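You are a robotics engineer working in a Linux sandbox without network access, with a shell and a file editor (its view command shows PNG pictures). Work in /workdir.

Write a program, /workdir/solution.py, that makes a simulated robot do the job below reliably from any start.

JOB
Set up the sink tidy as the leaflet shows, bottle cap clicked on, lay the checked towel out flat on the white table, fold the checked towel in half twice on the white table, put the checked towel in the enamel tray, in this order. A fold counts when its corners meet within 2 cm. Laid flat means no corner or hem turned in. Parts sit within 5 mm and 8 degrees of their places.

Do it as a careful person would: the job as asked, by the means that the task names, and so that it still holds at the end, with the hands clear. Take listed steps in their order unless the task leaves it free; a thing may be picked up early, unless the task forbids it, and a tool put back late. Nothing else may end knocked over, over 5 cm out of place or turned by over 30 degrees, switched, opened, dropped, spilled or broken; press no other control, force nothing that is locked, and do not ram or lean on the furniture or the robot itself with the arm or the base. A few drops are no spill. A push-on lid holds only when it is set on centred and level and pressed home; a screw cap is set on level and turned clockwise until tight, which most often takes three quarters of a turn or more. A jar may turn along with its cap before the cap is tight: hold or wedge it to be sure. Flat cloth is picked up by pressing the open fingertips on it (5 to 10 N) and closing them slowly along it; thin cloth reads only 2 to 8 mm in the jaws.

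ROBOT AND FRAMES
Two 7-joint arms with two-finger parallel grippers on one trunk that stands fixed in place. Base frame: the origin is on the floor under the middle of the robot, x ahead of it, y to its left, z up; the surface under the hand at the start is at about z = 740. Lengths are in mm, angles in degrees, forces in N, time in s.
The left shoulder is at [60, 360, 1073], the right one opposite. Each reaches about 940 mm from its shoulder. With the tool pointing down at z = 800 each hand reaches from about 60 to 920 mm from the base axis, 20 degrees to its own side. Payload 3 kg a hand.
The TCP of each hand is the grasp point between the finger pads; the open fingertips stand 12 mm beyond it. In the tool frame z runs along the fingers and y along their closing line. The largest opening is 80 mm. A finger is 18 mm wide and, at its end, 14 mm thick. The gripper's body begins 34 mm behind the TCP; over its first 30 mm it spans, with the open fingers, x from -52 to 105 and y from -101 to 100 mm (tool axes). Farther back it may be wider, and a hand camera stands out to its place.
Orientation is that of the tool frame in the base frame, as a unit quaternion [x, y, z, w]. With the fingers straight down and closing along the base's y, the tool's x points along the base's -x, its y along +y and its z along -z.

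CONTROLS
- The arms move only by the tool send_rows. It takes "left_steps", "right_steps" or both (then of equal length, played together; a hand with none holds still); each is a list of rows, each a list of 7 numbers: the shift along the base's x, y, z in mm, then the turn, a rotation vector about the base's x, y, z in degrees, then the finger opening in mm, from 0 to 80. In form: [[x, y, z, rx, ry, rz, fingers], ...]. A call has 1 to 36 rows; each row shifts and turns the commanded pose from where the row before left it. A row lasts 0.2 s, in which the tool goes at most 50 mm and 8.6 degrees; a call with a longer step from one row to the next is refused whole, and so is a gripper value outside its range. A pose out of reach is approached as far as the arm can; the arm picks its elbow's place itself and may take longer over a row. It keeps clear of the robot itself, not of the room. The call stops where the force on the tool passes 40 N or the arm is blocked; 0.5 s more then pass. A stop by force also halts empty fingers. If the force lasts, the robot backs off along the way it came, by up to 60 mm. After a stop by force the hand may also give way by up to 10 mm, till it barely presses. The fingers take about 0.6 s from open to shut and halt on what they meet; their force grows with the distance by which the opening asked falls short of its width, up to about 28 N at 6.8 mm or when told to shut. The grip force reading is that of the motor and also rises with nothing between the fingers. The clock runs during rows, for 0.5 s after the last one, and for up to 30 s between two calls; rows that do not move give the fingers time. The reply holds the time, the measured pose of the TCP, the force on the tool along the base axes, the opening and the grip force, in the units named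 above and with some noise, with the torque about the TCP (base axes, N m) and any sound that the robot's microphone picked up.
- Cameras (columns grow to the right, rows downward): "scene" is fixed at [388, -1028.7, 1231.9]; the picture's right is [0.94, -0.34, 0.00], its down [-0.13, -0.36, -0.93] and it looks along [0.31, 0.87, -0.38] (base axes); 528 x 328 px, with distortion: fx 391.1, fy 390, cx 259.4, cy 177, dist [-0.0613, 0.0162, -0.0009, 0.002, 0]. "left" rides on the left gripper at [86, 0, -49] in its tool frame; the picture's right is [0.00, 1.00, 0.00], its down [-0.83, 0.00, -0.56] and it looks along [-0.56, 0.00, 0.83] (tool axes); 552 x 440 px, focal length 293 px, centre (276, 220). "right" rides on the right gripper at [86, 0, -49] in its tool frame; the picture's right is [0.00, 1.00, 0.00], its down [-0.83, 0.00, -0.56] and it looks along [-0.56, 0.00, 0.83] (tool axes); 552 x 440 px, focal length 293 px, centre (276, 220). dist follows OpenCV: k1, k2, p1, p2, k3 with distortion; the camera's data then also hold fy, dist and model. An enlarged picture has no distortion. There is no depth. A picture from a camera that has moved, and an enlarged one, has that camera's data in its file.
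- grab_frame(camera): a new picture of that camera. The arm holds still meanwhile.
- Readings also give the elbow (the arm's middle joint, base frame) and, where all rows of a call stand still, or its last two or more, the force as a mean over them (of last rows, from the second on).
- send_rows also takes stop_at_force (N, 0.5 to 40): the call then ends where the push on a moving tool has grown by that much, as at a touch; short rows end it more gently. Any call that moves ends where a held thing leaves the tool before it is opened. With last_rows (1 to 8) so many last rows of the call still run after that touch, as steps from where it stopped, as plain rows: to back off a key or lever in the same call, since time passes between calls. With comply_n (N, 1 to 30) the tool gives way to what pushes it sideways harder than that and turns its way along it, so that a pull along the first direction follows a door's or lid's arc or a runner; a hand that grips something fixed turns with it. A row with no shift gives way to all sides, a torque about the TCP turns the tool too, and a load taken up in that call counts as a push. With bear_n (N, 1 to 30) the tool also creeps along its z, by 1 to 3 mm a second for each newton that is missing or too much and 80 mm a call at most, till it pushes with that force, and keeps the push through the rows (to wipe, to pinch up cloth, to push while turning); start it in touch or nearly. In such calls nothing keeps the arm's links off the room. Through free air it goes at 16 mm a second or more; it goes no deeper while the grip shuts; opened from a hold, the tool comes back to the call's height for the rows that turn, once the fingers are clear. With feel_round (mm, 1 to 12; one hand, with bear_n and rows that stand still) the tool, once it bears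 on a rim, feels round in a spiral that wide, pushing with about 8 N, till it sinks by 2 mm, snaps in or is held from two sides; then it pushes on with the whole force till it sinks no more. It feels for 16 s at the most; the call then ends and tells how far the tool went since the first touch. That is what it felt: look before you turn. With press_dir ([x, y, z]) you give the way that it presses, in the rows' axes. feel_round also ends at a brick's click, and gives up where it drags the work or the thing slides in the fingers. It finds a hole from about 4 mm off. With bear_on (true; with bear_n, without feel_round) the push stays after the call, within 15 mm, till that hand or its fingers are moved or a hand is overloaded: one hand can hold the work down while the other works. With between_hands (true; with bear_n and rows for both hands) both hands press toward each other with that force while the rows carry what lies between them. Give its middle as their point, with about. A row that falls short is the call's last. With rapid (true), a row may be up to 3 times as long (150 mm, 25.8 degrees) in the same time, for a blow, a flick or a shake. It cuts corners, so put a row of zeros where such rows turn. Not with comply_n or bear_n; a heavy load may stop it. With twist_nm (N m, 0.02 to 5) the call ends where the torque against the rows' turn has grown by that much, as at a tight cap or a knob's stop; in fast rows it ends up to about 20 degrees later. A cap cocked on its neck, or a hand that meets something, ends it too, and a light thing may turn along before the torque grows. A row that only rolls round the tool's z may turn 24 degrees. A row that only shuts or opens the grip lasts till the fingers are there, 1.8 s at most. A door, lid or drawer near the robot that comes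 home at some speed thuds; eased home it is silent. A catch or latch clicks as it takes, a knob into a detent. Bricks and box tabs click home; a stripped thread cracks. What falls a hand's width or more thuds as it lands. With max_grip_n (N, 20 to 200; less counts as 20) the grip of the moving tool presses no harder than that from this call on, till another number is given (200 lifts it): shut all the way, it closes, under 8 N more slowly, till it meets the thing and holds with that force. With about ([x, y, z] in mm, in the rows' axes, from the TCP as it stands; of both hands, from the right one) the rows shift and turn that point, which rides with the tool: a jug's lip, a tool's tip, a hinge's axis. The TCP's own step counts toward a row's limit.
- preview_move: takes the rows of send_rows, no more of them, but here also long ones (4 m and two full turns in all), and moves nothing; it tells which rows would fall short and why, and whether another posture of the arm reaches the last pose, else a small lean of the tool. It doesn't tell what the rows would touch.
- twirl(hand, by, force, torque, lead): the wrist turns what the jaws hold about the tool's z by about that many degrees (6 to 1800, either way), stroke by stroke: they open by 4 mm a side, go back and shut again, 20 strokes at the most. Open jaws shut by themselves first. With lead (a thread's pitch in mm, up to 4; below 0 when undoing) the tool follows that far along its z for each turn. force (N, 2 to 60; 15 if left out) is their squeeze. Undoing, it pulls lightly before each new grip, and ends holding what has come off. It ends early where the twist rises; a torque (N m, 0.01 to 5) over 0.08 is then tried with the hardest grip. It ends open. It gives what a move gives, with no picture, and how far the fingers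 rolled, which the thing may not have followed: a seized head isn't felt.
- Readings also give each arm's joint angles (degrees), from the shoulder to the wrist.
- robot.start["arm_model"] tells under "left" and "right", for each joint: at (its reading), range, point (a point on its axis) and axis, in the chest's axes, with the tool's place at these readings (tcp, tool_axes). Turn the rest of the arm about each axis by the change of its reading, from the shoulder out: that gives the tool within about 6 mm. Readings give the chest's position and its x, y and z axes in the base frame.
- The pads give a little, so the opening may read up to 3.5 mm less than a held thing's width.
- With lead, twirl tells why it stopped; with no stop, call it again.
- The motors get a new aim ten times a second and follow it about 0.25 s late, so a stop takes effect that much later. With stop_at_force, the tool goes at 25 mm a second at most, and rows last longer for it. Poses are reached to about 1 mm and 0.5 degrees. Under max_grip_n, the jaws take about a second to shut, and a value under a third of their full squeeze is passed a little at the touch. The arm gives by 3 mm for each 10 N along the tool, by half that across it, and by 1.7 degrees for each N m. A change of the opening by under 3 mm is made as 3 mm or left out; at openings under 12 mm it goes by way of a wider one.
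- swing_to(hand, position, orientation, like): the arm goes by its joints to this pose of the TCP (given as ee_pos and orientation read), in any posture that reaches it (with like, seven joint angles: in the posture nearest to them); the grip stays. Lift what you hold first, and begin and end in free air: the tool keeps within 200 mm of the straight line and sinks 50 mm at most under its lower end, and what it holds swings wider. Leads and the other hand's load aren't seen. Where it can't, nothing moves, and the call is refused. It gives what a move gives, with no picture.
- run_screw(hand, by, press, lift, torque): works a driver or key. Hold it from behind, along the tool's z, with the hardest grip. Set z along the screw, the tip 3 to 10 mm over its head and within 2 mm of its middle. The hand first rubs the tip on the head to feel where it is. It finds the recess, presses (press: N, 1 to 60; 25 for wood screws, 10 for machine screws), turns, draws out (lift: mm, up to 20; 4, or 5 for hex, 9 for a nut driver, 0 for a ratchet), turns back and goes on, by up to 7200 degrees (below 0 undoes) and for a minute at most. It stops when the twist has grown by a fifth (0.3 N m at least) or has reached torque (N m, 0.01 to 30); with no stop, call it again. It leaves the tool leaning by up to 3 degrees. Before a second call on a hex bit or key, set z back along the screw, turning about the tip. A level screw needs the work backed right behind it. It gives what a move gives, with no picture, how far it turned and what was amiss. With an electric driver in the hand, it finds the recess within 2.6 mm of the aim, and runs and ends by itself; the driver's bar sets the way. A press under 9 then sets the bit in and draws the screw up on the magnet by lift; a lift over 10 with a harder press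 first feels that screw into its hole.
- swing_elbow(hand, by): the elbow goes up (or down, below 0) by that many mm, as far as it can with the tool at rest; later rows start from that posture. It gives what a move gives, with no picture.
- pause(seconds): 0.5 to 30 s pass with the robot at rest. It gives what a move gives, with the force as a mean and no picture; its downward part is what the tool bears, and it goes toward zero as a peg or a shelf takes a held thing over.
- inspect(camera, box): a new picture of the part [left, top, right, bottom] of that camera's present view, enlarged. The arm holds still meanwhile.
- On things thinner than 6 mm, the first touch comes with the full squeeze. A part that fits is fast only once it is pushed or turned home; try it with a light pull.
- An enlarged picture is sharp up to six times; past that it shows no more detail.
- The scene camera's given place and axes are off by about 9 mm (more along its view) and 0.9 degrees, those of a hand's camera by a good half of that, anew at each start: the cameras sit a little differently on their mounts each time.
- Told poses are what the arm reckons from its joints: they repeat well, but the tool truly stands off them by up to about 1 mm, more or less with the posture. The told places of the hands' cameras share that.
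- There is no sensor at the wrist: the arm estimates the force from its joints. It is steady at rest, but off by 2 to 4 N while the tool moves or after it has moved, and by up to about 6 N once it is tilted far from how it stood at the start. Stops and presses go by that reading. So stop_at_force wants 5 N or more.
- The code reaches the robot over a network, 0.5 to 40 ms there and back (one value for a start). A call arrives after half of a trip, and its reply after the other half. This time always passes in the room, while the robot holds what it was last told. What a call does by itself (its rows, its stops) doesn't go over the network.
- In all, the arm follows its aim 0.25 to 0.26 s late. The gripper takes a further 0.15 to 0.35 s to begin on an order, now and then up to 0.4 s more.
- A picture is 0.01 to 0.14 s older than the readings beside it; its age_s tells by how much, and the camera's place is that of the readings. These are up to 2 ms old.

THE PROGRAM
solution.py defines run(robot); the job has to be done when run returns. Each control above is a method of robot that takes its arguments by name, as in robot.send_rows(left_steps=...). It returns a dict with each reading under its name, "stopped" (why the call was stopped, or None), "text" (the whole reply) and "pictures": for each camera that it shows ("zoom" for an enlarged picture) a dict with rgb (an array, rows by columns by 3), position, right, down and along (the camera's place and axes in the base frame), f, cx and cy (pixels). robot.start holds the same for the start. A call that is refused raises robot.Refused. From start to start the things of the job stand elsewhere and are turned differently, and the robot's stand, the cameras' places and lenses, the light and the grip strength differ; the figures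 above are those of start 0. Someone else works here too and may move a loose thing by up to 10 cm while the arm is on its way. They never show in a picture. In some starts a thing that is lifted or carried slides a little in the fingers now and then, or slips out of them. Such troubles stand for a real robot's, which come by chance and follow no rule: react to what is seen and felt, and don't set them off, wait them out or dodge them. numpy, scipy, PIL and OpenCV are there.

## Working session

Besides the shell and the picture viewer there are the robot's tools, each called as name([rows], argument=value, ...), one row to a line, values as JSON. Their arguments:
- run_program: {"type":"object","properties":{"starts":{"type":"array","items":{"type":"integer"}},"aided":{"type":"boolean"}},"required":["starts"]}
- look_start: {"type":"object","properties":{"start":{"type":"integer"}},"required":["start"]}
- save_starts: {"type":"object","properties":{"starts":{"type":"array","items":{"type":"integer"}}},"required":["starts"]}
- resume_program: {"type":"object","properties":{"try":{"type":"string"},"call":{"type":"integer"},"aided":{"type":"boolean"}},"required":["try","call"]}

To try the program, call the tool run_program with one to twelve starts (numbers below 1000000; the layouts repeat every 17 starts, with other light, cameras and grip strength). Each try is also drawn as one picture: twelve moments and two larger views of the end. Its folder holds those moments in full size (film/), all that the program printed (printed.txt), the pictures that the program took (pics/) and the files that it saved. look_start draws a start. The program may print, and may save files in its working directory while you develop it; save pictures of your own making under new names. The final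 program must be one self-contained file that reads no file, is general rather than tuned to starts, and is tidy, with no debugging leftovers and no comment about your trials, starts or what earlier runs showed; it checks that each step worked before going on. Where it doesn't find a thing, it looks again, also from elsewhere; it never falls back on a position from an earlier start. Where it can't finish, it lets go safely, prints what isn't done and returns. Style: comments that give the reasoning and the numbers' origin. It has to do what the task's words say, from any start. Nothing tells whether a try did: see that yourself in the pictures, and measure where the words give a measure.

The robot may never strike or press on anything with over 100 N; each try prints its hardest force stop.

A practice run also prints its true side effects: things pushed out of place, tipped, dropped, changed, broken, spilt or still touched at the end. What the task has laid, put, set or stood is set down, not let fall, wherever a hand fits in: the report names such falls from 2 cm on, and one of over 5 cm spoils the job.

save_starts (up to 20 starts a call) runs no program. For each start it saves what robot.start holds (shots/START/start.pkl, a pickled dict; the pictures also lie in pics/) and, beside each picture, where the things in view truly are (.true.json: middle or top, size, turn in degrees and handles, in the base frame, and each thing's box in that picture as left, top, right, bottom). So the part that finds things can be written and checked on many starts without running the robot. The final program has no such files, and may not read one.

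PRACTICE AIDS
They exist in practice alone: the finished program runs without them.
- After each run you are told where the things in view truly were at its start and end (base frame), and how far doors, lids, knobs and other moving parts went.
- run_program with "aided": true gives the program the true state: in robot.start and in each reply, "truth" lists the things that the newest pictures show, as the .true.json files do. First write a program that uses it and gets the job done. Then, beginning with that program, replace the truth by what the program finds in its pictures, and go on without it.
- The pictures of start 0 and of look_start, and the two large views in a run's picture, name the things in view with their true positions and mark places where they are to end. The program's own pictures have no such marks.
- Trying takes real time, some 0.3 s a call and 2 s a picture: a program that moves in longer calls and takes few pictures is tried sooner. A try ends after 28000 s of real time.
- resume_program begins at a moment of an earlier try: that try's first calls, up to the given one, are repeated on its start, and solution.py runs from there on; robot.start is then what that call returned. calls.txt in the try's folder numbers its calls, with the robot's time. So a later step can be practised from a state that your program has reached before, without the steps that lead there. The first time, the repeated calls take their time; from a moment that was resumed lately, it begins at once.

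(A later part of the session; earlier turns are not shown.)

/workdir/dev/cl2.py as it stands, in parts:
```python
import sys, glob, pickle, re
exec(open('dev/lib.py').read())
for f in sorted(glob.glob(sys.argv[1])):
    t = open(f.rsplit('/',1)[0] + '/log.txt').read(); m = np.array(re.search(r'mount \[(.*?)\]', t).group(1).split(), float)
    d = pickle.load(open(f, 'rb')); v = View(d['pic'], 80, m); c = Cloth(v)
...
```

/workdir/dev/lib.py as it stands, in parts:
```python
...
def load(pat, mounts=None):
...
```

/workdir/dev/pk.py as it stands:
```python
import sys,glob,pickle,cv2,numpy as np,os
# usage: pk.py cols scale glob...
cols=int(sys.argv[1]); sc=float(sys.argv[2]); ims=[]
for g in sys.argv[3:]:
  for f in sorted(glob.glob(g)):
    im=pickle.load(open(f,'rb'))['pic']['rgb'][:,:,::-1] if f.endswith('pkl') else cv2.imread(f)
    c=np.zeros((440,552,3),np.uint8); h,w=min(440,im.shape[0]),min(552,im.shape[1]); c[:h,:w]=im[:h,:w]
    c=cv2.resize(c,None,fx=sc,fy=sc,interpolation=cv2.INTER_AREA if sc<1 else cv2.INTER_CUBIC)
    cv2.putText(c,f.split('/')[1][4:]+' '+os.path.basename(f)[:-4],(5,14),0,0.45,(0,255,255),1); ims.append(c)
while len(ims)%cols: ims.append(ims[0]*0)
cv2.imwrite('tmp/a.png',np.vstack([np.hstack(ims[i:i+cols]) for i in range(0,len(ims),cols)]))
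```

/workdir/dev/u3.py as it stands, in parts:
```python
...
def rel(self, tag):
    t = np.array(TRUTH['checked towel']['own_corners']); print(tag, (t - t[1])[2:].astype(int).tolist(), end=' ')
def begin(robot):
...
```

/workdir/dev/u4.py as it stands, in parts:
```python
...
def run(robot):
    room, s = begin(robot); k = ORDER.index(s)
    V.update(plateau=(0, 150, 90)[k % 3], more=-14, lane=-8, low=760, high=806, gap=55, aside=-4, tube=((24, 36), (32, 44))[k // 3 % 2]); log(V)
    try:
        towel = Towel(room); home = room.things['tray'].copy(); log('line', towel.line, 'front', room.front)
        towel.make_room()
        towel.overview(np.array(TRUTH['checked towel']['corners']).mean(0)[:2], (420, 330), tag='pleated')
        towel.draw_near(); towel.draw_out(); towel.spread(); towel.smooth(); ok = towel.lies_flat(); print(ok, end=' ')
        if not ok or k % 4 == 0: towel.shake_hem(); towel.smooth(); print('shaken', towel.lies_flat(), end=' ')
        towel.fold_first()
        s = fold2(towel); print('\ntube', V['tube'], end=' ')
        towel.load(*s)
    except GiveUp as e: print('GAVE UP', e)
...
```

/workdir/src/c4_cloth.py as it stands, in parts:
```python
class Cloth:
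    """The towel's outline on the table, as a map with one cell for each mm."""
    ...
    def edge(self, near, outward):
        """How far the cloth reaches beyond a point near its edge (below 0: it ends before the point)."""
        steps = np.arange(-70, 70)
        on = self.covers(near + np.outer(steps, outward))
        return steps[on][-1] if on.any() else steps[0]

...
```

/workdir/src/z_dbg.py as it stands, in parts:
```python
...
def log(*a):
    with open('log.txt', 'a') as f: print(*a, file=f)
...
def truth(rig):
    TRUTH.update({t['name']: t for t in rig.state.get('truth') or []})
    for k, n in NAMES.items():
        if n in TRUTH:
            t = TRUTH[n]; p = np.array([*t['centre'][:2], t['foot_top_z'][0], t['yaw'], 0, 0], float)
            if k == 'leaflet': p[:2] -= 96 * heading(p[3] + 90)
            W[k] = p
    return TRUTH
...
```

View /workdir/tmp/a.png

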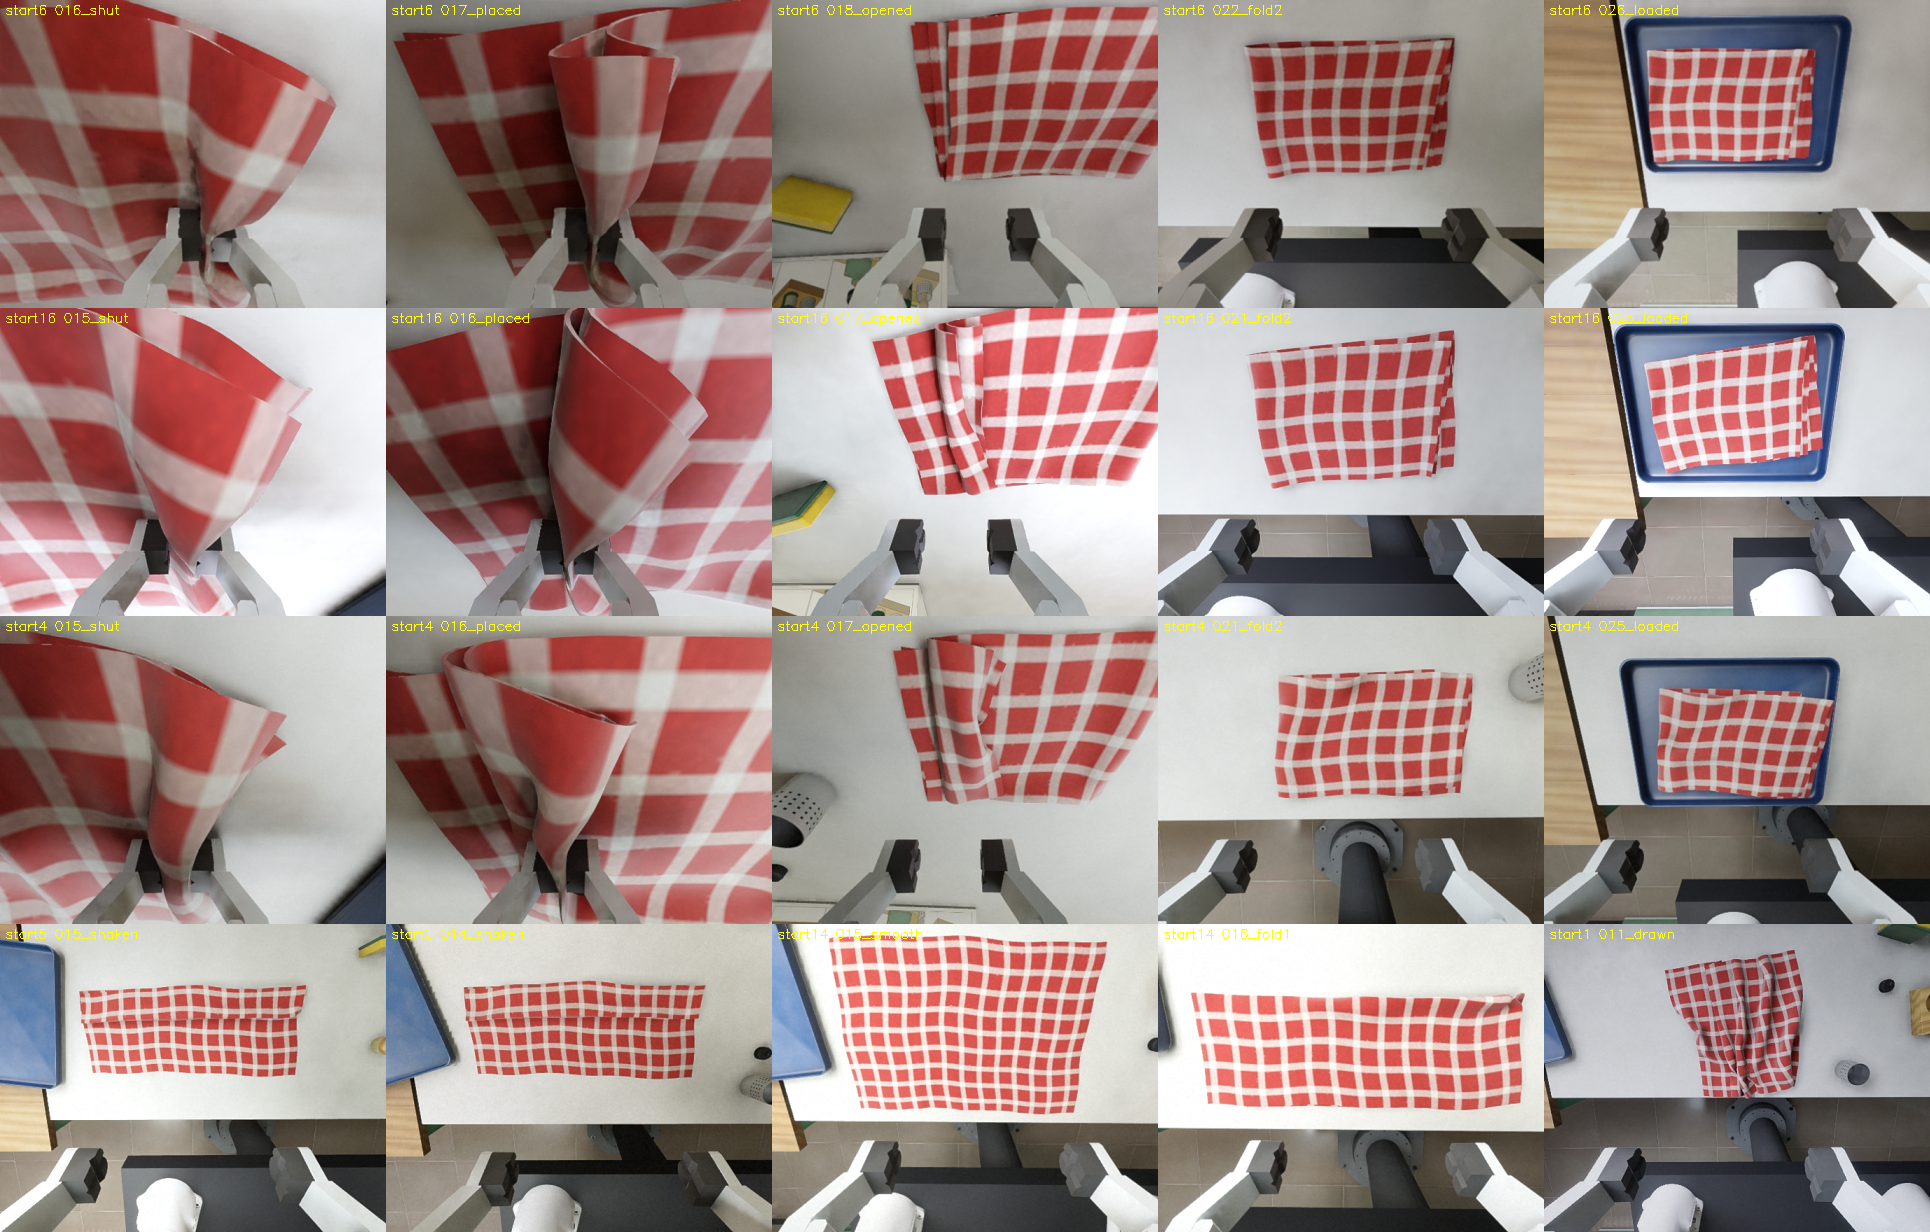

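```bash
cd /workdir && cat > /tmp/a.py <<'EOF'
exec(open('dev/lib.py').read())
import re
for r in sorted(glob.glob('runs/04[78]_start*')):
    L=open(r+'/log.txt').read()
    m=re.search(r"mount \[(.*?)\]",L); 
    if not m: continue
    M={'left':np.array(m.group(1).split(),float),'right':np.zeros(6)}
    A=load(r+'/*_fold1.pkl',M); B=load(r+'/*_fold2.pkl',M); C=load(r+'/*_loaded.pkl',M)
    if not B or not C: continue
    a,b=Cloth(A[-1],4),Cloth(B[-1],8)
    ta=np.array(A[-1].truth['checked towel']['own_corners']); t=np.array(B[-1].truth['checked towel']['own_corners']); tl=np.array(C[-1].truth['checked towel']['own_corners'])
    left=np.array([0,1.]); 
    f=[250+b.edge(t[1,:2]+[x,250],left) for x in (15,88,160)]
    e=[-b.edge(t[1,:2]+[x,0],-left) for x in (15,88,160)]
    d=(t-t[1])[:,1]
    V=re.search(r"\{.*\}",L).group(0); V=eval(V)
    print(r[5:],V.get('plateau',0),V.get('flap',50),V.get('sweep',0),V.get('method',1),'fold',f,'end',e,'d',d[[0,2,3]].round(),'2f-d3',round(2*f[0]-d[3]),'x',(t-t[1])[[2,3],0].round(),'moved',(t[1]-ta[1])[:2].round(),'load',((tl-tl[1])-(t-t[1]))[[0,2,3],1].round(), V['tube'])
EOF
python3 /tmp/a.py
```

```text
047_start1 0 50 0 1 fold [np.int64(233), np.int64(235), np.int64(242)] end [np.int64(-22), np.int64(-19), np.int64(-17)] d [ -6. -13. -24.] 2f-d3 490 x [ 8. 10.] moved [0. 5.] load [17. 24. 21.] (46, 56)
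047_start12 0 50 0 2 fold [np.int64(245), np.int64(238), np.int64(246)] end [np.int64(-9), np.int64(-14), np.int64(11)] d [ -3.  -2. -10.] 2f-d3 500 x [ -9. -10.] moved [  2. -11.] load [3. 8. 6.] (46, 56)
047_start13 0 40 0 2 fold [np.int64(235), np.int64(233), np.int64(230)] end [np.int64(-26), np.int64(-32), np.int64(-46)] d [ -3. -25. -34.] 2f-d3 504 x [-6. 31.] moved [-7.  2.] load [11. 20. 18.] (46, 56)
047_start15 0 50 1 2 fold [np.int64(238), np.int64(237), np.int64(245)] end [np.int64(-21), np.int64(-19), np.int64(-15)] d [ -6.  -9. -21.] 2f-d3 497 x [4. 4.] moved [  0. -16.] load [ 6.  9. 11.] (46, 56)
047_start16 0 40 1 2 fold [np.int64(236), np.int64(232), np.int64(228)] end [np.int64(-10), np.int64(-26), np.int64(-47)] d [ -7. -17. -42.] 2f-d3 514 x [ 9. 31.] moved [-7. -7.] load [25. 11. 23.] (46, 56)
047_start2 0 40 0 1 fold [np.int64(237), np.int64(238), np.int64(243)] end [np.int64(-23), np.int64(-23), np.int64(-25)] d [ -6. -24. -27.] 2f-d3 501 x [11.  8.] moved [-1.  3.] load [3. 7. 2.] (46, 56)
047_start3 0 50 1 1 fold [np.int64(236), np.int64(237), np.int64(241)] end [np.int64(-32), np.int64(-29), np.int64(-26)] d [ -7. -26. -35.] 2f-d3 507 x [ 7. 11.] moved [-5.  8.] load [3. 7. 5.] (46, 56)
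047_start4 0 40 1 1 fold [np.int64(233), np.int64(229), np.int64(199)] end [np.int64(-37), np.int64(-44), np.int64(10)] d [ -6. -36. -39.] 2f-d3 505 x [ -9. -10.] moved [ 1. -2.] load [6. 6. 6.] (46, 56)
047_start6 0 50 0 1 fold [np.int64(241), np.int64(239), np.int64(233)] end [np.int64(-21), np.int64(-31), np.int64(-18)] d [  7. -20. -26.] 2f-d3 508 x [-4. 15.] moved [-1.  1.] load [ 3. 18. 12.] (46, 56)
047_start7 0 40 0 1 fold [np.int64(233), np.int64(252), np.int64(180)] end [np.int64(-17), np.int64(-7), np.int64(-3)] d [ -3. -13. -20.] 2f-d3 486 x [ 1. -1.] moved [ 14. -17.] load [ 5. 30. 27.] (46, 56)
047_start8 0 50 1 2 fold [np.int64(237), np.int64(237), np.int64(238)] end [np.int64(-31), np.int64(-30), np.int64(-16)] d [ -6.  64. -31.] 2f-d3 505 x [15.  4.] moved [  1. -40.] load [  3. -72.  20.] (46, 56)
047_start9 0 40 1 2 fold [np.int64(238), np.int64(239), np.int64(226)] end [np.int64(-28), np.int64(-32), np.int64(17)] d [ -5. -28. -32.] 2f-d3 508 x [ 1. -9.] moved [  5. -28.] load [ 3. 15. 14.] (46, 56)
048_start0 0 50 0 1 fold [np.int64(280), np.int64(310), np.int64(239)] end [np.int64(2), np.int64(-15), np.int64(-69)] d [-95. 237.  15.] 2f-d3 545 x [-37.  13.] moved [ 0. -1.] load [18. 75.  7.] (24, 36)
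048_start10 150 50 0 1 fold [np.int64(247), np.int64(247), np.int64(242)] end [np.int64(-3), np.int64(-3), np.int64(-6)] d [-7.  1. -1.] 2f-d3 495 x [ 0. -2.] moved [-5.  6.] load [ 3. 15.  4.] (24, 36)
048_start11 90 50 0 1 fold [np.int64(211), np.int64(258), np.int64(221)] end [np.int64(-2), np.int64(-38), np.int64(-69)] d [-99. 177.  58.] 2f-d3 364 x [16. 94.] moved [ 1. -2.] load [ 18. -16.  14.] (24, 36)
048_start13 0 50 0 1 fold [np.int64(236), np.int64(229), np.int64(211)] end [np.int64(-36), np.int64(-42), np.int64(9)] d [ -4. -30. -39.] 2f-d3 511 x [11. -4.] moved [-8.  1.] load [2. 6. 3.] (32, 44)
048_start14 150 50 0 1 fold [np.int64(269), np.int64(273), np.int64(180)] end [np.int64(4), np.int64(15), np.int64(70)] d [-1. 43. 24.] 2f-d3 514 x [-22. -23.] moved [-1.  3.] load [ 4. 16. 17.] (32, 44)
048_start16 90 50 0 1 fold [np.int64(268), np.int64(269), np.int64(180)] end [np.int64(-2), np.int64(10), np.int64(20)] d [-6. 31. 20.] 2f-d3 516 x [-11. -10.] moved [  6. -19.] load [ 0.  4. -1.] (32, 44)
048_start2 90 50 0 1 fold [np.int64(260), np.int64(261), np.int64(212)] end [np.int64(-2), np.int64(8), np.int64(16)] d [-7. 16. 16.] 2f-d3 504 x [-3. -6.] moved [  3. -10.] load [ 1. 11.  7.] (24, 36)
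048_start4 0 50 0 1 fold [np.int64(231), np.int64(227), np.int64(199)] end [np.int64(-39), np.int64(-44), np.int64(-47)] d [ -7. -36. -42.] 2f-d3 504 x [ 7. -4.] moved [-1. -4.] load [ 2. 14.  5.] (32, 44)
048_start5 150 50 0 1 fold [np.int64(180), np.int64(319), np.int64(279)] end [np.int64(1), np.int64(-20), np.int64(-69)] d [-112.  257.    9.] 2f-d3 351 x [24. 45.] moved [ 0. -2.] load [ 16. 174. 110.] (32, 44)
048_start6 90 50 0 1 fold [np.int64(267), np.int64(266), np.int64(261)] end [np.int64(0), np.int64(5), np.int64(11)] d [-4. 26. 12.] 2f-d3 522 x [-3.  0.] moved [-1.  4.] load [0. 7. 0.] (32, 44)
048_start9 0 50 0 1 fold [np.int64(246), np.int64(247), np.int64(240)] end [np.int64(-12), np.int64(-6), np.int64(-2)] d [ -5.  -1. -12.] 2f-d3 504 x [13. 10.] moved [0. 4.] load [6. 7. 7.] (24, 36)
```

```bash
cd /workdir && for s in 2 6 16 10 14; do echo == $s; grep -E "towel (fold1|shut|placed|opened|stroked|fold2|tube|dragged|loaded)|strip" runs/048_start$s/log.txt | cut -c1-130; done; python3 dev/pk.py 4 0.85 'runs/048_start6/*_stroked.pkl' 'runs/048_start6/*_fold2.pkl' 'runs/048_start16/*_stroked.pkl' 'runs/048_start16/*_fold2.pkl' 'runs/048_start2/*_stroked.pkl' 'runs/048_start2/*_fold2.pkl'
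```

```text
== 2
  [212] towel fold1 [[452, -1, 742], [449, 5, 741], [449, 522, 741], [446, 515, 743]] 756.0 0.52 sides [7, 517, 8, 516] spread 523
   strip [536.9761134    8.32553388] 0.2 513.0038759544351
  [228] towel shut [[452, 2, 742], [449, 8, 741], [471, 511, 741], [462, 501, 744]] 770.0 0.49 sides [7, 503, 14, 499] spread 509 
  [234] towel placed [[455, -10, 742], [452, -4, 741], [468, 103, 747], [458, 93, 758]] 785.0 0.27 sides [7, 108, 18, 104] spread 
  [239] towel opened [[456, -12, 742], [452, -6, 741], [452, 73, 753], [450, 46, 775]] 775.0 0.27 sides [7, 80, 35, 67] spread 86 
  [252] towel stroked [[456, -11, 742], [452, -4, 741], [449, 12, 746], [446, 13, 745]] 774.0 0.26 sides [8, 17, 3, 26] spread 26 
  [257] towel stroked [[456, -12, 742], [452, -5, 741], [449, 10, 745], [446, 11, 744]] 773.0 0.27 sides [8, 16, 3, 25] spread 25 
  [262] towel stroked [[456, -12, 742], [452, -5, 741], [449, 10, 746], [446, 11, 744]] 773.0 0.27 sides [8, 16, 4, 25] spread 25 
  [270] towel fold2 [[456, -12, 742], [452, -5, 741], [449, 11, 746], [446, 11, 744]] 762.0 0.27 sides [8, 17, 4, 25] spread 25 w 
  [302] towel tube [[456, -13, 742], [452, -6, 741], [449, 10, 746], [446, 9, 744]] 761.0 0.26 sides [8, 17, 4, 24] spread 24 w 7.
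  [309] towel dragged [[479, 325, 746], [472, 331, 745], [471, 358, 750], [469, 354, 749]] 777.0 0.26 sides [9, 27, 5, 31] spread 
  [319] towel loaded [[479, 326, 746], [472, 332, 745], [471, 359, 750], [469, 355, 749]] 764.0 0.27 sides [9, 27, 5, 31] spread 3
== 6
  [216] towel fold1 [[385, 0, 742], [383, 3, 741], [381, 522, 741], [378, 515, 742]] 756.0 0.52 sides [4, 519, 8, 515] spread 522 
   strip [470.96944911   8.48922725] 0.3 514.0087377899525
  [233] towel shut [[384, 4, 742], [382, 7, 741], [404, 514, 741], [402, 509, 749]] 765.0 0.49 sides [4, 507, 10, 505] spread 510 
  [239] towel placed [[384, 3, 742], [382, 7, 741], [390, 99, 752], [386, 91, 765]] 780.0 0.28 sides [5, 93, 16, 91] spread 97 w 4
  [243] towel opened [[384, 3, 742], [382, 7, 741], [380, 38, 753], [382, 19, 745]] 761.0 0.28 sides [5, 33, 21, 16] spread 37 w 2
  [257] towel stroked [[384, 3, 742], [382, 7, 741], [379, 38, 753], [382, 19, 745]] 766.0 0.28 sides [5, 33, 21, 16] spread 37 w 
  [262] towel stroked [[384, 3, 742], [382, 7, 741], [379, 33, 748], [382, 19, 745]] 764.0 0.28 sides [5, 27, 15, 16] spread 31 w 
  [267] towel stroked [[384, 3, 742], [382, 7, 741], [379, 33, 748], [382, 19, 745]] 764.0 0.28 sides [5, 27, 15, 16] spread 31 w 
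  [276] towel fold2 [[384, 3, 742], [382, 7, 741], [379, 33, 748], [382, 19, 745]] 759.0 0.28 sides [5, 27, 15, 16] spread 31 w 79
  [310] towel tube [[383, 1, 742], [381, 5, 741], [378, 32, 748], [381, 17, 745]] 760.0 0.26 sides [5, 28, 16, 16] spread 32 w 7.4
  [317] towel dragged [[374, 363, 746], [371, 366, 745], [371, 400, 752], [374, 379, 750]] 782.0 0.26 sides [4, 35, 21, 16] spread
  [330] towel loaded [[374, 366, 746], [371, 370, 745], [371, 403, 752], [374, 382, 749]] 767.0 0.27 sides [5, 34, 21, 16] spread 
== 16
  [186] towel fold1 [[384, 20, 743], [384, 26, 741], [378, 542, 741], [376, 534, 743]] 756.0 0.52 sides [6, 516, 8, 514] spread 52
   strip [469.96377017  27.48731825] 0.3 515.0087039886272
  [200] towel shut [[383, 26, 743], [384, 32, 741], [396, 532, 743], [405, 529, 748]] 767.0 0.5 sides [6, 500, 11, 504] spread 506
  [206] towel placed [[389, 6, 743], [390, 11, 741], [401, 134, 756], [409, 129, 765]] 782.0 0.28 sides [5, 124, 13, 127] spread 1
  [211] towel opened [[390, 2, 743], [391, 8, 741], [377, 94, 754], [383, 74, 773]] 773.0 0.28 sides [6, 88, 28, 78] spread 94 w 2
  [224] towel stroked [[390, 2, 743], [391, 8, 741], [381, 41, 759], [380, 27, 746]] 767.0 0.28 sides [6, 39, 19, 27] spread 43 w 
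  [229] towel stroked [[390, 1, 743], [390, 7, 741], [380, 33, 753], [380, 27, 746]] 768.0 0.27 sides [6, 30, 9, 28] spread 35 w 6
  [234] towel stroked [[390, 1, 743], [390, 7, 741], [379, 38, 758], [380, 27, 746]] 768.0 0.27 sides [6, 37, 16, 28] spread 41 w 
  [240] towel fold2 [[390, 1, 743], [390, 7, 741], [379, 38, 758], [380, 27, 746]] 760.0 0.27 sides [6, 37, 16, 28] spread 41 w 79
  [272] towel tube [[390, 1, 743], [390, 7, 741], [378, 38, 758], [379, 26, 746]] 769.0 0.26 sides [6, 37, 17, 27] spread 42 w 7.7
  [279] towel dragged [[404, 337, 750], [400, 343, 745], [391, 378, 759], [393, 362, 750]] 771.0 0.27 sides [9, 39, 18, 27] spread
  [291] towel loaded [[403, 337, 750], [400, 343, 745], [391, 378, 759], [393, 362, 750]] 763.0 0.27 sides [8, 39, 18, 27] spread 
== 10
  [217] towel fold1 [[503, -51, 742], [499, -44, 741], [500, 472, 742], [496, 466, 742]] 756.0 0.52 sides [8, 516, 7, 517] spread 
   strip [588.95880242 -41.35026581] 0.4 513.0154736562534
  [237] towel shut [[502, -46, 742], [499, -39, 741], [522, 460, 743], [511, 455, 746]] 759.0 0.49 sides [8, 500, 12, 501] spread 
  [244] towel placed [[502, -46, 742], [499, -39, 741], [517, 54, 747], [504, 47, 754]] 774.0 0.27 sides [8, 95, 16, 94] spread 10
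  [247] towel opened [[502, -46, 742], [499, -39, 741], [504, 31, 756], [497, 16, 764]] 764.0 0.27 sides [8, 72, 18, 66] spread 78
  [261] towel stroked [[497, -44, 742], [493, -38, 741], [494, -36, 746], [491, -38, 744]] 761.0 0.27 sides [7, 5, 4, 9] spread 9 
  [266] towel stroked [[497, -45, 742], [494, -38, 741], [494, -37, 746], [492, -39, 744]] 760.0 0.27 sides [8, 5, 3, 8] spread 9 
  [271] towel stroked [[497, -45, 742], [494, -38, 741], [494, -37, 746], [492, -39, 744]] 761.0 0.27 sides [8, 5, 3, 8] spread 9 
  [279] towel fold2 [[497, -45, 742], [494, -38, 741], [494, -37, 746], [492, -39, 744]] 760.0 0.27 sides [8, 5, 3, 8] spread 9 w 
  [308] towel tube [[497, -43, 742], [494, -36, 741], [493, -35, 746], [492, -37, 744]] 762.0 0.25 sides [8, 5, 3, 8] spread 10 w 
  [315] towel dragged [[493, 304, 746], [490, 308, 745], [487, 324, 749], [489, 311, 748]] 781.0 0.26 sides [5, 17, 13, 8] spread 
  [326] towel loaded [[493, 310, 746], [490, 314, 745], [487, 330, 749], [489, 317, 748]] 764.0 0.27 sides [5, 17, 13, 8] spread 2
== 14
  [219] towel fold1 [[405, -122, 741], [426, -122, 741], [402, 394, 741], [399, 395, 743]] 762.0 0.52 sides [21, 517, 4, 517] spre
   strip [ 490.91220715 -110.01617319] 0.7 508.0351550430888
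  [239] towel shut [[404, -120, 741], [425, -120, 741], [420, 385, 741], [424, 384, 743]] 770.0 0.49 sides [21, 505, 5, 504] sprea
  [246] towel placed [[404, -120, 741], [425, -120, 741], [416, -14, 750], [423, -9, 763]] 783.0 0.27 sides [21, 107, 16, 115] spr
  [250] towel opened [[404, -120, 741], [425, -120, 741], [402, -76, 745], [402, -95, 743]] 777.0 0.27 sides [21, 50, 19, 25] spre
  [263] towel stroked [[404, -120, 741], [425, -120, 741], [401, -76, 745], [402, -95, 743]] 773.0 0.27 sides [21, 50, 19, 25] spr
  [268] towel stroked [[404, -120, 741], [425, -120, 741], [401, -76, 745], [402, -95, 743]] 773.0 0.27 sides [21, 50, 19, 25] spr
  [273] towel stroked [[404, -120, 741], [425, -119, 741], [403, -76, 745], [402, -95, 743]] 766.0 0.27 sides [21, 48, 19, 25] spr
  [281] towel fold2 [[404, -120, 741], [425, -119, 741], [403, -76, 745], [402, -95, 743]] 766.0 0.27 sides [21, 48, 19, 25] sprea
  [308] towel tube [[404, -119, 741], [424, -119, 741], [402, -76, 745], [402, -94, 743]] 774.0 0.25 sides [20, 48, 18, 25] spread
  [315] towel dragged [[390, 243, 747], [411, 241, 747], [385, 299, 748], [384, 281, 746]] 797.0 0.25 sides [21, 64, 18, 38] sprea
  [327] towel loaded [[391, 246, 747], [411, 243, 747], [385, 302, 748], [384, 284, 746]] 769.0 0.27 sides [20, 64, 18, 39] spread
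```

View /workdir/tmp/a.png

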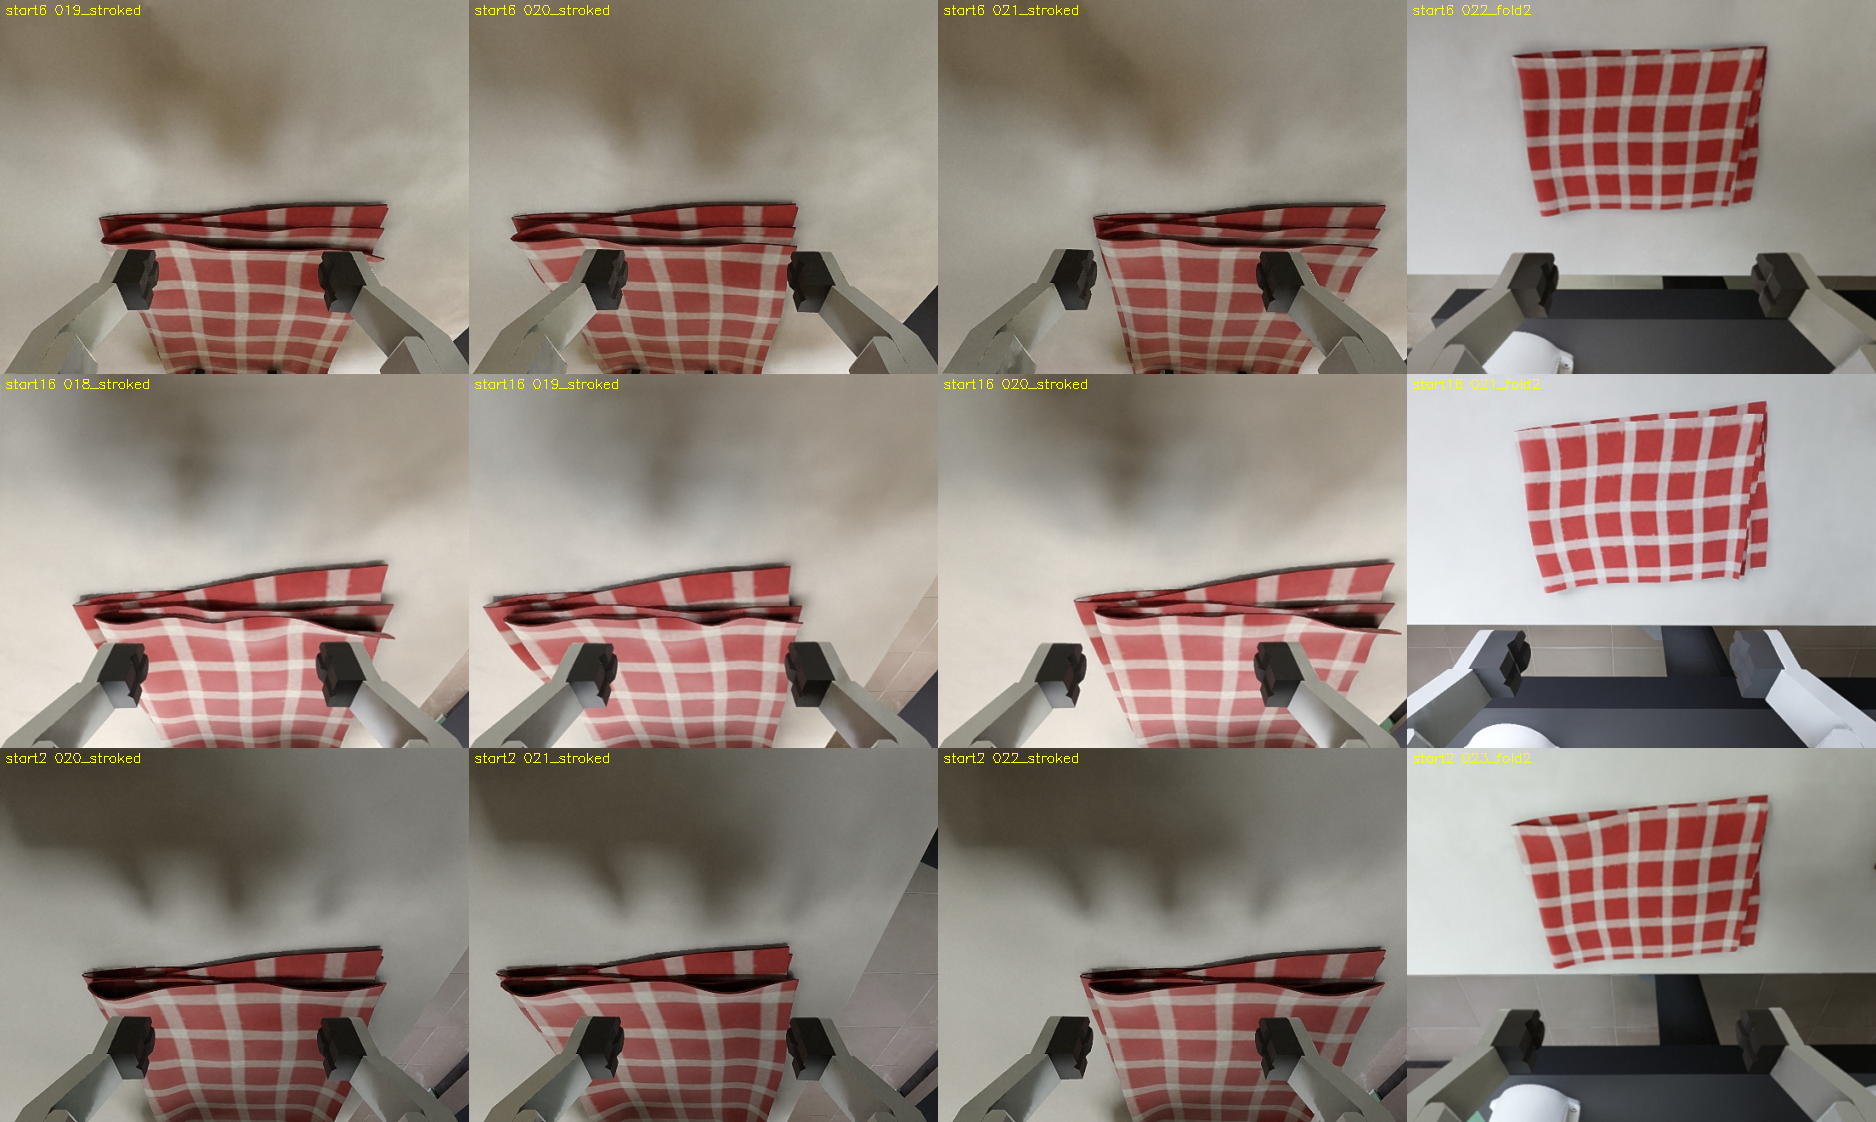

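```bash
cd /workdir && ls runs | sed 's/_start.*//' | uniq -c | awk '{printf "%s:%s ", $2,$1}'; echo; grep -n "^def " dev/g1.py dev/h[123].py dev/k[0-4].py dev/m[01].py dev/n[12].py dev/o[123].py dev/q1.py | cut -d: -f1,3 | cut -c5-90 | awk -F: '{a[$1]=a[$1] " |" substr($2,5)} END{for(k in a) print k, a[k]}' | sort | cut -c1-420; cat dev/k2.py | cut -c1-220
```

```text
002:1 003:1 004:1 005:1 006:1 007:1 008:1 009:1 010:1 011:1 012:1 013:3 014:7 015:8 016:1 017:6 018:1 019:12 020:6 021:6 022:8 023:6 024:8 025:8 026:8 027:1 028:1 029:1 030:8 031:1 032:9 033:1 034:12 035:1 036:1 037:1 038:1 039:1 040:1 041:1 042:1 043:1 044:1 045:12 046:12 047:12 048:12 
g1.py  |see(rig, hand, tag) |seat(name) |others(*names) |plan(name) |travel(rig, hand, goal, load=None, skip=(), step=45) |orbit(rig, hand, place, z, count, tag, back=0) |assemble(rig) |pinch(rig, goals, layers=1, opening=40, press=7.0) |take(rig, goals, tag, layers=1, inward=None) |let_go(rig, z) |overview(rig, x, y, name) |frame(c) |gaps(c) |slide(rig, to) |towel(rig) |run(robot)
h1.py  |pinch(rig, goals, layers=1) |take(rig, goals, tag, layers=1, inward=None) |let_go(rig, z, gap, push=None) |overview(rig, xy, name, height=2) |gaps(c) |slide(rig, to) |pair(xy, z, half, turn, step, twist=(0, 0)) |spread(rig, c, end, front, yc, opening) |towel(rig, V) |run(robot)
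h2.py  |bear(rig, spots, force, layers=1) |approach(rig, spots, opening) |take(rig, spots, opening, force, tag, layers=1, inward=None) |up(rig, hands) |to_z(rig, z, gap, step=4) |overview(rig, xy, name, height=2, distance=470) |state(c) |spread4(t) |slide(rig, to) |pair(xy, z, half, turn, step, roll=0, pitch=0) |far_spots(c, flap) |draw_near(rig, c) |spread(rig, c, hem, yc, V, front) |smooth(rig, c, end, way, wide=5,
h3.py  |bear(rig, spots, force, layers=1) |approach(rig, spots, opening) |take(rig, spots, opening, force, tag, layers=1, inward=None) |up(rig, hands) |to_z(rig, z, gap, step=4) |overview(rig, xy, name, height=2, distance=470) |state(c) |spread4(t) |slide(rig, to) |pair(xy, z, half, turn, step, roll=0, pitch=0) |far_spots(c, flap) |draw_near(rig, c) |spread(rig, c, hem, yc, V, front) |smooth(rig, c, end, way, wide=5,
k0.py  |bear(rig, spots, force, layers=1) |approach(rig, spots, opening) |take(rig, spots, opening, force, tag, layers=1, inward=None) |up(rig, hands) |to_z(rig, z, gap, step=4) |overview(rig, xy, name, height=2, distance=470) |state(c) |spread4(t) |slide(rig, to) |pair(xy, z, half, turn, step, roll=0, pitch=0) |rel(t, b) |smooth(rig, c, end, way, wide=5, inset=13) |sides(t) |begin(robot)
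k1.py  |end_spots(c, end, flap) |draw_near(rig, c) |spread(rig, c, end, hem, yc, V, front) |fold1(rig, c, near, yc, V) |fold2(rig, c, t, V) |towel(rig, V) |run(robot)
k2.py  |end_spots(c, end, flap) |draw_near(rig, c) |spread(rig, c, end, hem, yc, V, front) |fold1(rig, c, near, yc, V) |look(rig, xy, name, height=3, distance=470) |hang_fold(rig, t, way=1, shift=0, yaw=0, across=86, drag=0, start=170, name=
k3.py  |end_spots(c, end, flap) |draw_near(rig, c) |spread(rig, c, end, hem, yc, V, front) |peek(rig, tag, b) |fold1(rig, c, front, near, yc, V) |lay(rig, edge, hem, way, floor, top, tag) |fold2(rig, c, t, front, y, V) |regrip(rig, c, kind) |towel(rig) |run(robot)
k4.py  |end_spots(c, end, flap) |draw_near(rig, c) |spread(rig, c, end, hem, yc, V, front) |peek(rig, tag, b) |fold1(rig, c, front, near, yc, V) |lay(rig, edge, hem, way, floor, top, tag) |fold2(rig, c, t, front, y, V) |drag(rig, c, end, way, inset, wide=5) |flat(t) |regrip(rig, c, kind) |towel(rig) |run(robot)
m0.py  |at_height(at, z) |bear(rig, spots, force, layers=1) |approach(rig, spots, opening, z=930) |take(rig, spots, opening, force, tag, layers=1, inward=None) |moved(rig, hands, by, step=45) |up(rig, hands, first=(0, 0, 0)) |overview(rig, xy, name, height=2, distance=470) |state(c=None) |spread4(t) |slide(rig, to) |pair(xy, z, half, turn, step, roll=0, pitch=0) |rel(t, b) |sides(t) |flat(t) |corners(rig, tag, hand='
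m1.py  |fold1(rig, c, t, front, hem, y, V) |fold2(rig, t, y, V) |load(rig, c, t, V) |towel(rig) |run(robot)
n1.py  |shut(rig, hands, wide, way, step=6, lead=1) |T(rig) |carry(rig, t, V) |run(robot)
n2.py  |shut(rig, hands, wide, way, step=6, lead=1) |T(rig) |run(robot)
o1.py  |shut(rig, hands, wide, way, step=6, lead=1) |unshut(rig, hands, wide, way, step=8, lead=1) |T(rig, tag, cam='right') |fold2(rig, t, y0, V) |run(robot)
o2.py  |shut(rig, hands, wide, way, step=6, lead=1) |T(rig, tag, cam='left') |carry(rig, t, V) |shake_out(rig, r, u, v, f, V) |load(rig, t, u, v, V) |slide(rig, to, via=None)
o3.py  |carry(rig, t, V) |unshut(rig, hands, wide, way, step=10, lead=1) |stroke(rig, r, u, v, V)
q1.py  |corners(rig) |run(robot)
def end_spots(c, end, flap): return {h: pose(c.spot_along(c.corner(end, side) - end * flap * c.ahead, side * c.left, 40), 750, c.turn - side * 90) for h, side in SIDES}
def draw_near(rig, c):
    G = end_spots(c, 1, 26)
    need = next(d for d in range(0, 300, 5) if all(in_reach(h, G[h] - [d - 12, 0, 0, 0, 0, 0]) for h in G))
    if need <= 12: return False
    p = (c.corner(-1, 1) + c.corner(-1, -1)) / 2 + 60 * c.ahead; h = 'right'
    approach(rig, {h: pose(p, 760, c.turn)}, 70)
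    rig.move({h: pose(p, 810, c.turn)}, {h: pose(p, 760, c.turn), 'step': 15}); rig.jaws([h], [0], max_grip_n=20)
    rig.move({h: pose(p - [need + 5, 0], 766, c.turn), 'step': 15}); print('near', need, rig.width(h), end=' '); rig.jaws([h], [60], max_grip_n=200); up(rig, [h])
    return True
def spread(rig, c, end, hem, yc, V, front):
    G = end_spots(c, end, V['flap'])
    z = take(rig, G, 40, 7, 'corner', 1, c.middle)
    half = max(170, np.linalg.norm(G['left'][:2] - G['right'][:2]) / 2 - 10)
    two = lambda x, z, step: pair(np.array([x, yc]), z, half, 90, step)
    rig.shift(HANDS, (-20 * end, 0, 50), 20)
    first, stop = front - 15, hem - 46
    if rig.move(two(560, 1120, 30)): raise GiveUp('lift')
    half = max(205, half - 10)
    if rig.move(two(560, 1120, 12), stop_at_force=10): raise GiveUp('stretch')
    pull = lambda: (rig.force('right')[1] - rig.force('left')[1]) / 2
    hist = []
    for half in range(max(220, int(half)), 256, 5):
        if rig.move(two(560, 1120, 5)): raise GiveUp('stretch2')
        hist.append(round(float(pull()), 1))
        if hist[-1] - min(hist) > 3: break
    log('   stretch', half, hist); half -= 4
    if min(rig.width(h) for h in HANDS) < 0.9: raise GiveUp('lost')
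    rig.move(two(first, 1110, 25), two(first, 1030, 20), two(stop - 100, 825, 22), two(stop - 30, 775, 12), two(stop, 750 + V['gap'], 8))
    snap(rig, 'left', 'held')
    rig.jaws(HANDS, [V['open']], max_grip_n=20); snap(rig, 'left', 'opened')
    if V['pull']: rig.shift(HANDS, (V['pull'], 0, 4), 8)
    up(rig, HANDS)
def fold1(rig, c, near, yc, V):
    l, r = (c.corner(1, 1) + c.corner(-1, 1)) / 2, (c.corner(1, -1) + c.corner(-1, -1)) / 2
    v = unit(l - r); a = bearing(v); l, r = c.spot_along(l, v, 50), c.spot_along(r, -v, 50)
    half = np.linalg.norm(l - r) / 2; m = (l + r) / 2
    z = take(rig, {'left': pose(l, 870, a - 180), 'right': pose(r, 870, a)}, 50, 9, 'middle1', 1, m)
    row = lambda x, z, step: pair(np.array([x, yc]), z, half, 90, step)
    rig.move(pair(m, 830, half, a, 15), pair(m, 950, half, a, 20), row(near - 25, 950, 15)); t = tw(rig, 'hang1')
    rig.move(row(near - 20, 925, 12), row(near + 20, 905, 12), row(near + 125, 790, 15), row(near + 165, 768, 8))
    to_z(rig, z, 12); rig.jaws(HANDS, [24]); rig.shift(HANDS, (18, 0, 4), 8); up(rig, HANDS)

def look(rig, xy, name, height=3, distance=470):
    return overview(rig, np.array(xy, float), name, height, distance)
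def hang_fold(rig, t, way=1, shift=0, yaw=0, across=86, drag=0, start=170, name='fold2', force=17):
    h = 'left'; t = t[:, :2]; o = np.argsort(t[:, 1]); src, dst = t[o[:2]].mean(0), t[o[2:]].mean(0)
    v = unit(dst - src); u = np.array([v[1], -v[0]]); a = bearing(u)
    p = (src + dst) / 2 + across * u + shift * v
    z = take(rig, {h: pose(p, 870, a + yaw)}, 80, force, 'centre', 2, p + 10 * u)
    at = lambda s, z, step: {h: pose(p + way * (s - start) * v, z, a + yaw), 'step': step}
    rig.move(at(start, 830, 15), at(start, 1020, 20), at(0, 1020, 15)); t = tw(rig, 'hang2') if snap(rig, 'scene', 'hang2') else 0; print('hang', rel(t, a), t[:, 2] - t[:, 2].min(), end=' ')
    rig.move(at(20, 985, 12), at(60, 965, 12), at(60 + drag, 965, 14)); t = tw(rig, 'dragged') if snap(rig, 'scene', 'dragged') else 0; print('dragged', rel(t, a), end=' ')
    rig.move(at(230 + drag, 795, 15), at(270 + drag, 772, 8))
    to_z(rig, z, 14); rig.jaws([h], [30]); rig.shift([h], (*(45 * way * v), 4), 8); up(rig, [h])
    c, t = look(rig, p + way * (170 + drag - start) * v, name, 6, 360); print('FOLD2', spread4(t), rel(t, a), state(c))
```

```bash
cd /workdir && for r in runs/04[5678]_start*; do echo "$(basename $r | sed 's/_start/ /') $(grep -m1 held $r/log.txt) $(grep -m1 stretch $r/log.txt) $(grep -m1 'towel spread' $r/log.txt | sed 's/.*\]\] //; s/spread.*//')"; done | cut -c1-170; tail -8 runs/048_start1/calls.txt | cut -c1-200
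```

```text
045 0    held [0.0, 2.7]    stretch 240 [0.7, -0.4, 0.5, 1.4, 4.8] 771.0 0.9 sides [305, 509, 310, 511] 
045 1    held [2.1, 2.5]    stretch 246 [0.6, 0.5, 1.2, 0.6, 1.2, 3.6] 760.0 0.89 sides [347, 493, 287, 515] 
045 10    held [1.9, 2.2]    stretch 240 [-0.2, 0.2, -0.2, -0.2, 2.8] 763.0 0.97 sides [350, 472, 337, 515] 
045 11    held [2.3, 1.9]    stretch 252 [1.2, 0.6, 1.2, 0.2, 0.6, 2.2, 4.5] 760.0 0.96 sides [347, 505, 287, 514] 
045 13    held [0.0, 2.6]    stretch 234 [2.0, 1.4, 3.8, 8.9] 773.0 0.87 sides [316, 495, 265, 509] 
045 15    held [1.9, 1.9]    stretch 240 [-0.2, 1.2, 0.7, 1.0, 3.0] 768.0 0.95 sides [305, 476, 327, 515] 
045 16    held [1.4, 1.9]    stretch 222 [3.8, 7.8] 778.0 0.87 sides [342, 474, 266, 511] 
045 2    held [1.6, 2.3]    stretch 246 [0.4, 0.1, 0.8, 0.6, 1.2, 4.4] 761.0 0.97 sides [348, 502, 322, 516] 
045 3    held [2.2, 2.2]    stretch 252 [0.4, 0.8, 0.4, -0.2, 0.2, 2.4, 7.2] 770.0 0.91 sides [315, 503, 316, 512] 
045 6    held [0.0, 2.3]    stretch 240 [1.2, 1.6, 1.0, 0.7, 5.1] 774.0 0.9 sides [310, 502, 311, 514] 
045 8    held [2.0, 2.1]    stretch 246 [0.8, 0.9, 1.5, 1.3, 2.4, 5.8] 757.0 0.98 sides [343, 499, 334, 513] 
045 9    held [2.0, 2.5]    stretch 240 [1.8, 1.8, 2.2, 3.0, 5.5] 770.0 0.97 sides [343, 483, 325, 512] 
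046 0    held [0.0, 2.7]    stretch 246 [1.2, 0.3, 0.9, 1.3, 1.8, 6.6] 762.0 0.9 sides [344, 495, 265, 511] 
046 1    held [0.0, 1.9]    stretch 234 [1.0, 1.1, 0.6, 3.8] 779.0 0.79 sides [314, 419, 232, 435] 
046 10    held [0.0, 2.6]    stretch 240 [-0.4, -0.1, 0.2, 0.1, 3.0] 762.0 0.92 sides [347, 463, 344, 517] 
046 11    held [1.9, 1.9]    stretch 246 [-0.5, 0.8, -0.2, 0.5, 1.6, 5.2] 769.0 0.96 sides [310, 487, 322, 514] 
046 13    held [0.0, 2.6]    stretch 246 [0.4, 0.1, 0.8, 1.9, 2.6, 8.0] 769.0 0.85 sides [320, 503, 214, 510] 
046 14    held [0.0, 2.2]    stretch 246 [0.1, 1.2, 0.7, 0.9, 1.4, 3.2] 762.0 0.93 sides [351, 492, 304, 513] 
046 16    held [2.6, 2.2]    stretch 222 [2.4, 7.8] 762.0 0.98 sides [348, 452, 335, 511] 
046 4    held [0.0, 2.4]    stretch 246 [0.6, 0.4, 1.5, 0.2, 2.4, 7.0] 774.0 0.92 sides [309, 501, 351, 512] 
046 5    held [2.2, 1.9]    stretch 246 [0.3, 0.5, 0.8, 0.3, 1.5, 3.9] 751.0 1.0 sides [348, 506, 340, 514] 
046 7    held [1.9, 2.2]    stretch 240 [0.2, 1.0, 1.2, 1.4, 3.4] 769.0 0.97 sides [347, 485, 327, 515] 
046 8    held [2.5, 2.6]    stretch 252 [1.2, 0.3, 0.6, 0.9, 0.6, 1.1, 5.8] 773.0 0.91 sides [314, 508, 307, 514] 
046 9    held [2.0, 2.5]    stretch 246 [1.3, 1.4, 0.6, 0.9, 1.6, 6.7] 764.0 0.96 sides [322, 492, 326, 512] 
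047 1    held [2.3, 2.5]    stretch 252 [1.2, 1.0, 1.3, 1.1, 1.8, 3.6, 10.1] 773.0 0.93 sides [316, 505, 331, 511] 
047 12    held [1.5, 1.9]    stretch 246 [0.6, 0.4, 1.1, 0.8, 2.9, 7.8] 752.0 0.98 sides [347, 500, 349, 512] 
047 13    held [0.0, 2.6]    stretch 246 [0.5, 0.7, 1.3, 0.8, 1.6, 5.1] 761.0 0.83 sides [302, 509, 212, 509] 
047 15    held [2.2, 2.4]    stretch 234 [0.1, 0.3, 0.0, 3.4] 772.0 0.9 sides [305, 501, 332, 512] 
047 16    held [2.4, 2.4]    stretch 222 [7.0, 14.2] 762.0 0.97 sides [347, 451, 331, 499] 
047 2    held [2.0, 2.3]    stretch 246 [0.8, 0.4, 0.4, 0.4, 2.1, 4.9] 762.0 0.97 sides [348, 498, 342, 514] 
047 3    held [1.8, 2.5]    stretch 252 [0.7, 0.6, -0.3, -0.3, 0.2, 2.6, 7.6] 759.0 0.98 sides [314, 500, 348, 513] 
047 4    held [1.8, 2.4]    stretch 246 [0.8, 1.4, 0.8, 1.4, 1.8, 5.6] 759.0 0.91 sides [306, 510, 319, 511] 
047 6    held [0.0, 2.5]    stretch 234 [0.2, 1.3, 0.3, 3.2] 760.0 0.86 sides [344, 486, 221, 513] 
047 7    held [1.9, 2.4]    stretch 246 [0.4, 0.6, 0.9, 1.0, 1.6, 4.8] 773.0 0.91 sides [305, 496, 325, 511] 
047 8    held [2.3, 2.1]    stretch 252 [0.6, 0.4, 0.8, 1.0, 1.4, 3.4, 7.2] 751.0 1.0 sides [346, 505, 339, 513] 
047 9    held [2.0, 2.5]    stretch 246 [0.9, 1.0, 1.3, 1.6, 3.0, 6.4] 763.0 0.97 sides [348, 496, 325, 510] 
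048 0    held [1.9, 2.7]    stretch 246 [0.6, -0.1, 0.6, 1.4, 2.0, 5.4] 768.0 0.85 sides [283, 501, 291, 510] 
048 1    held [8.0, 2.5]  
048 10    held [1.9, 1.9]    stretch 246 [0.1, 0.2, 0.1, -0.4, 0.8, 5.0] 767.0 0.85 sides [287, 501, 275, 512] 
048 11    held [1.9, 1.9]    stretch 246 [0.6, 0.4, 0.4, 0.1, 1.0, 5.6] 771.0 0.83 sides [290, 488, 293, 509] 
048 13    held [0.0, 2.6]    stretch 246 [0.4, 0.8, 1.4, 0.9, 1.4, 4.6] 772.0 0.82 sides [284, 477, 240, 512] 
048 14    held [2.2, 1.9]    stretch 246 [-0.4, 1.0, -0.3, -0.6, 0.7, 4.0] 772.0 0.85 sides [289, 502, 312, 513] 
048 16    held [2.9, 2.4]    stretch 222 [6.8, 12.2] 766.0 0.92 sides [343, 430, 313, 505] 
048 2    held [2.0, 2.3]    stretch 246 [0.8, 0.8, 0.0, 0.5, 1.5, 5.7] 770.0 0.83 sides [283, 497, 296, 510] 
048 4    held [1.8, 2.4]    stretch 246 [1.1, 1.3, 0.8, 0.2, 2.0, 6.1] 765.0 0.86 sides [281, 495, 288, 511] 
048 5    held [1.9, 1.9]    stretch 246 [-0.1, 0.6, 0.7, 1.0, 2.0, 4.0] 775.0 0.87 sides [317, 488, 295, 511] 
048 6    held [0.0, 2.3]    stretch 240 [0.0, 1.0, 0.8, 1.6, 4.8] 771.0 0.87 sides [319, 482, 296, 509] 
048 9    held [2.2, 2.5]    stretch 240 [0.6, 1.4, 1.2, 2.2, 4.0] 773.0 0.91 sides [337, 469, 300, 511] 
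49 103.4 s send_rows
50 105.8 s send_rows
51 106.7 s send_rows
52 107.6 s send_rows
53 108.5 s send_rows
54 109.5 s send_rows
55 110.4 s send_rows
56 111.2 s send_rows
```

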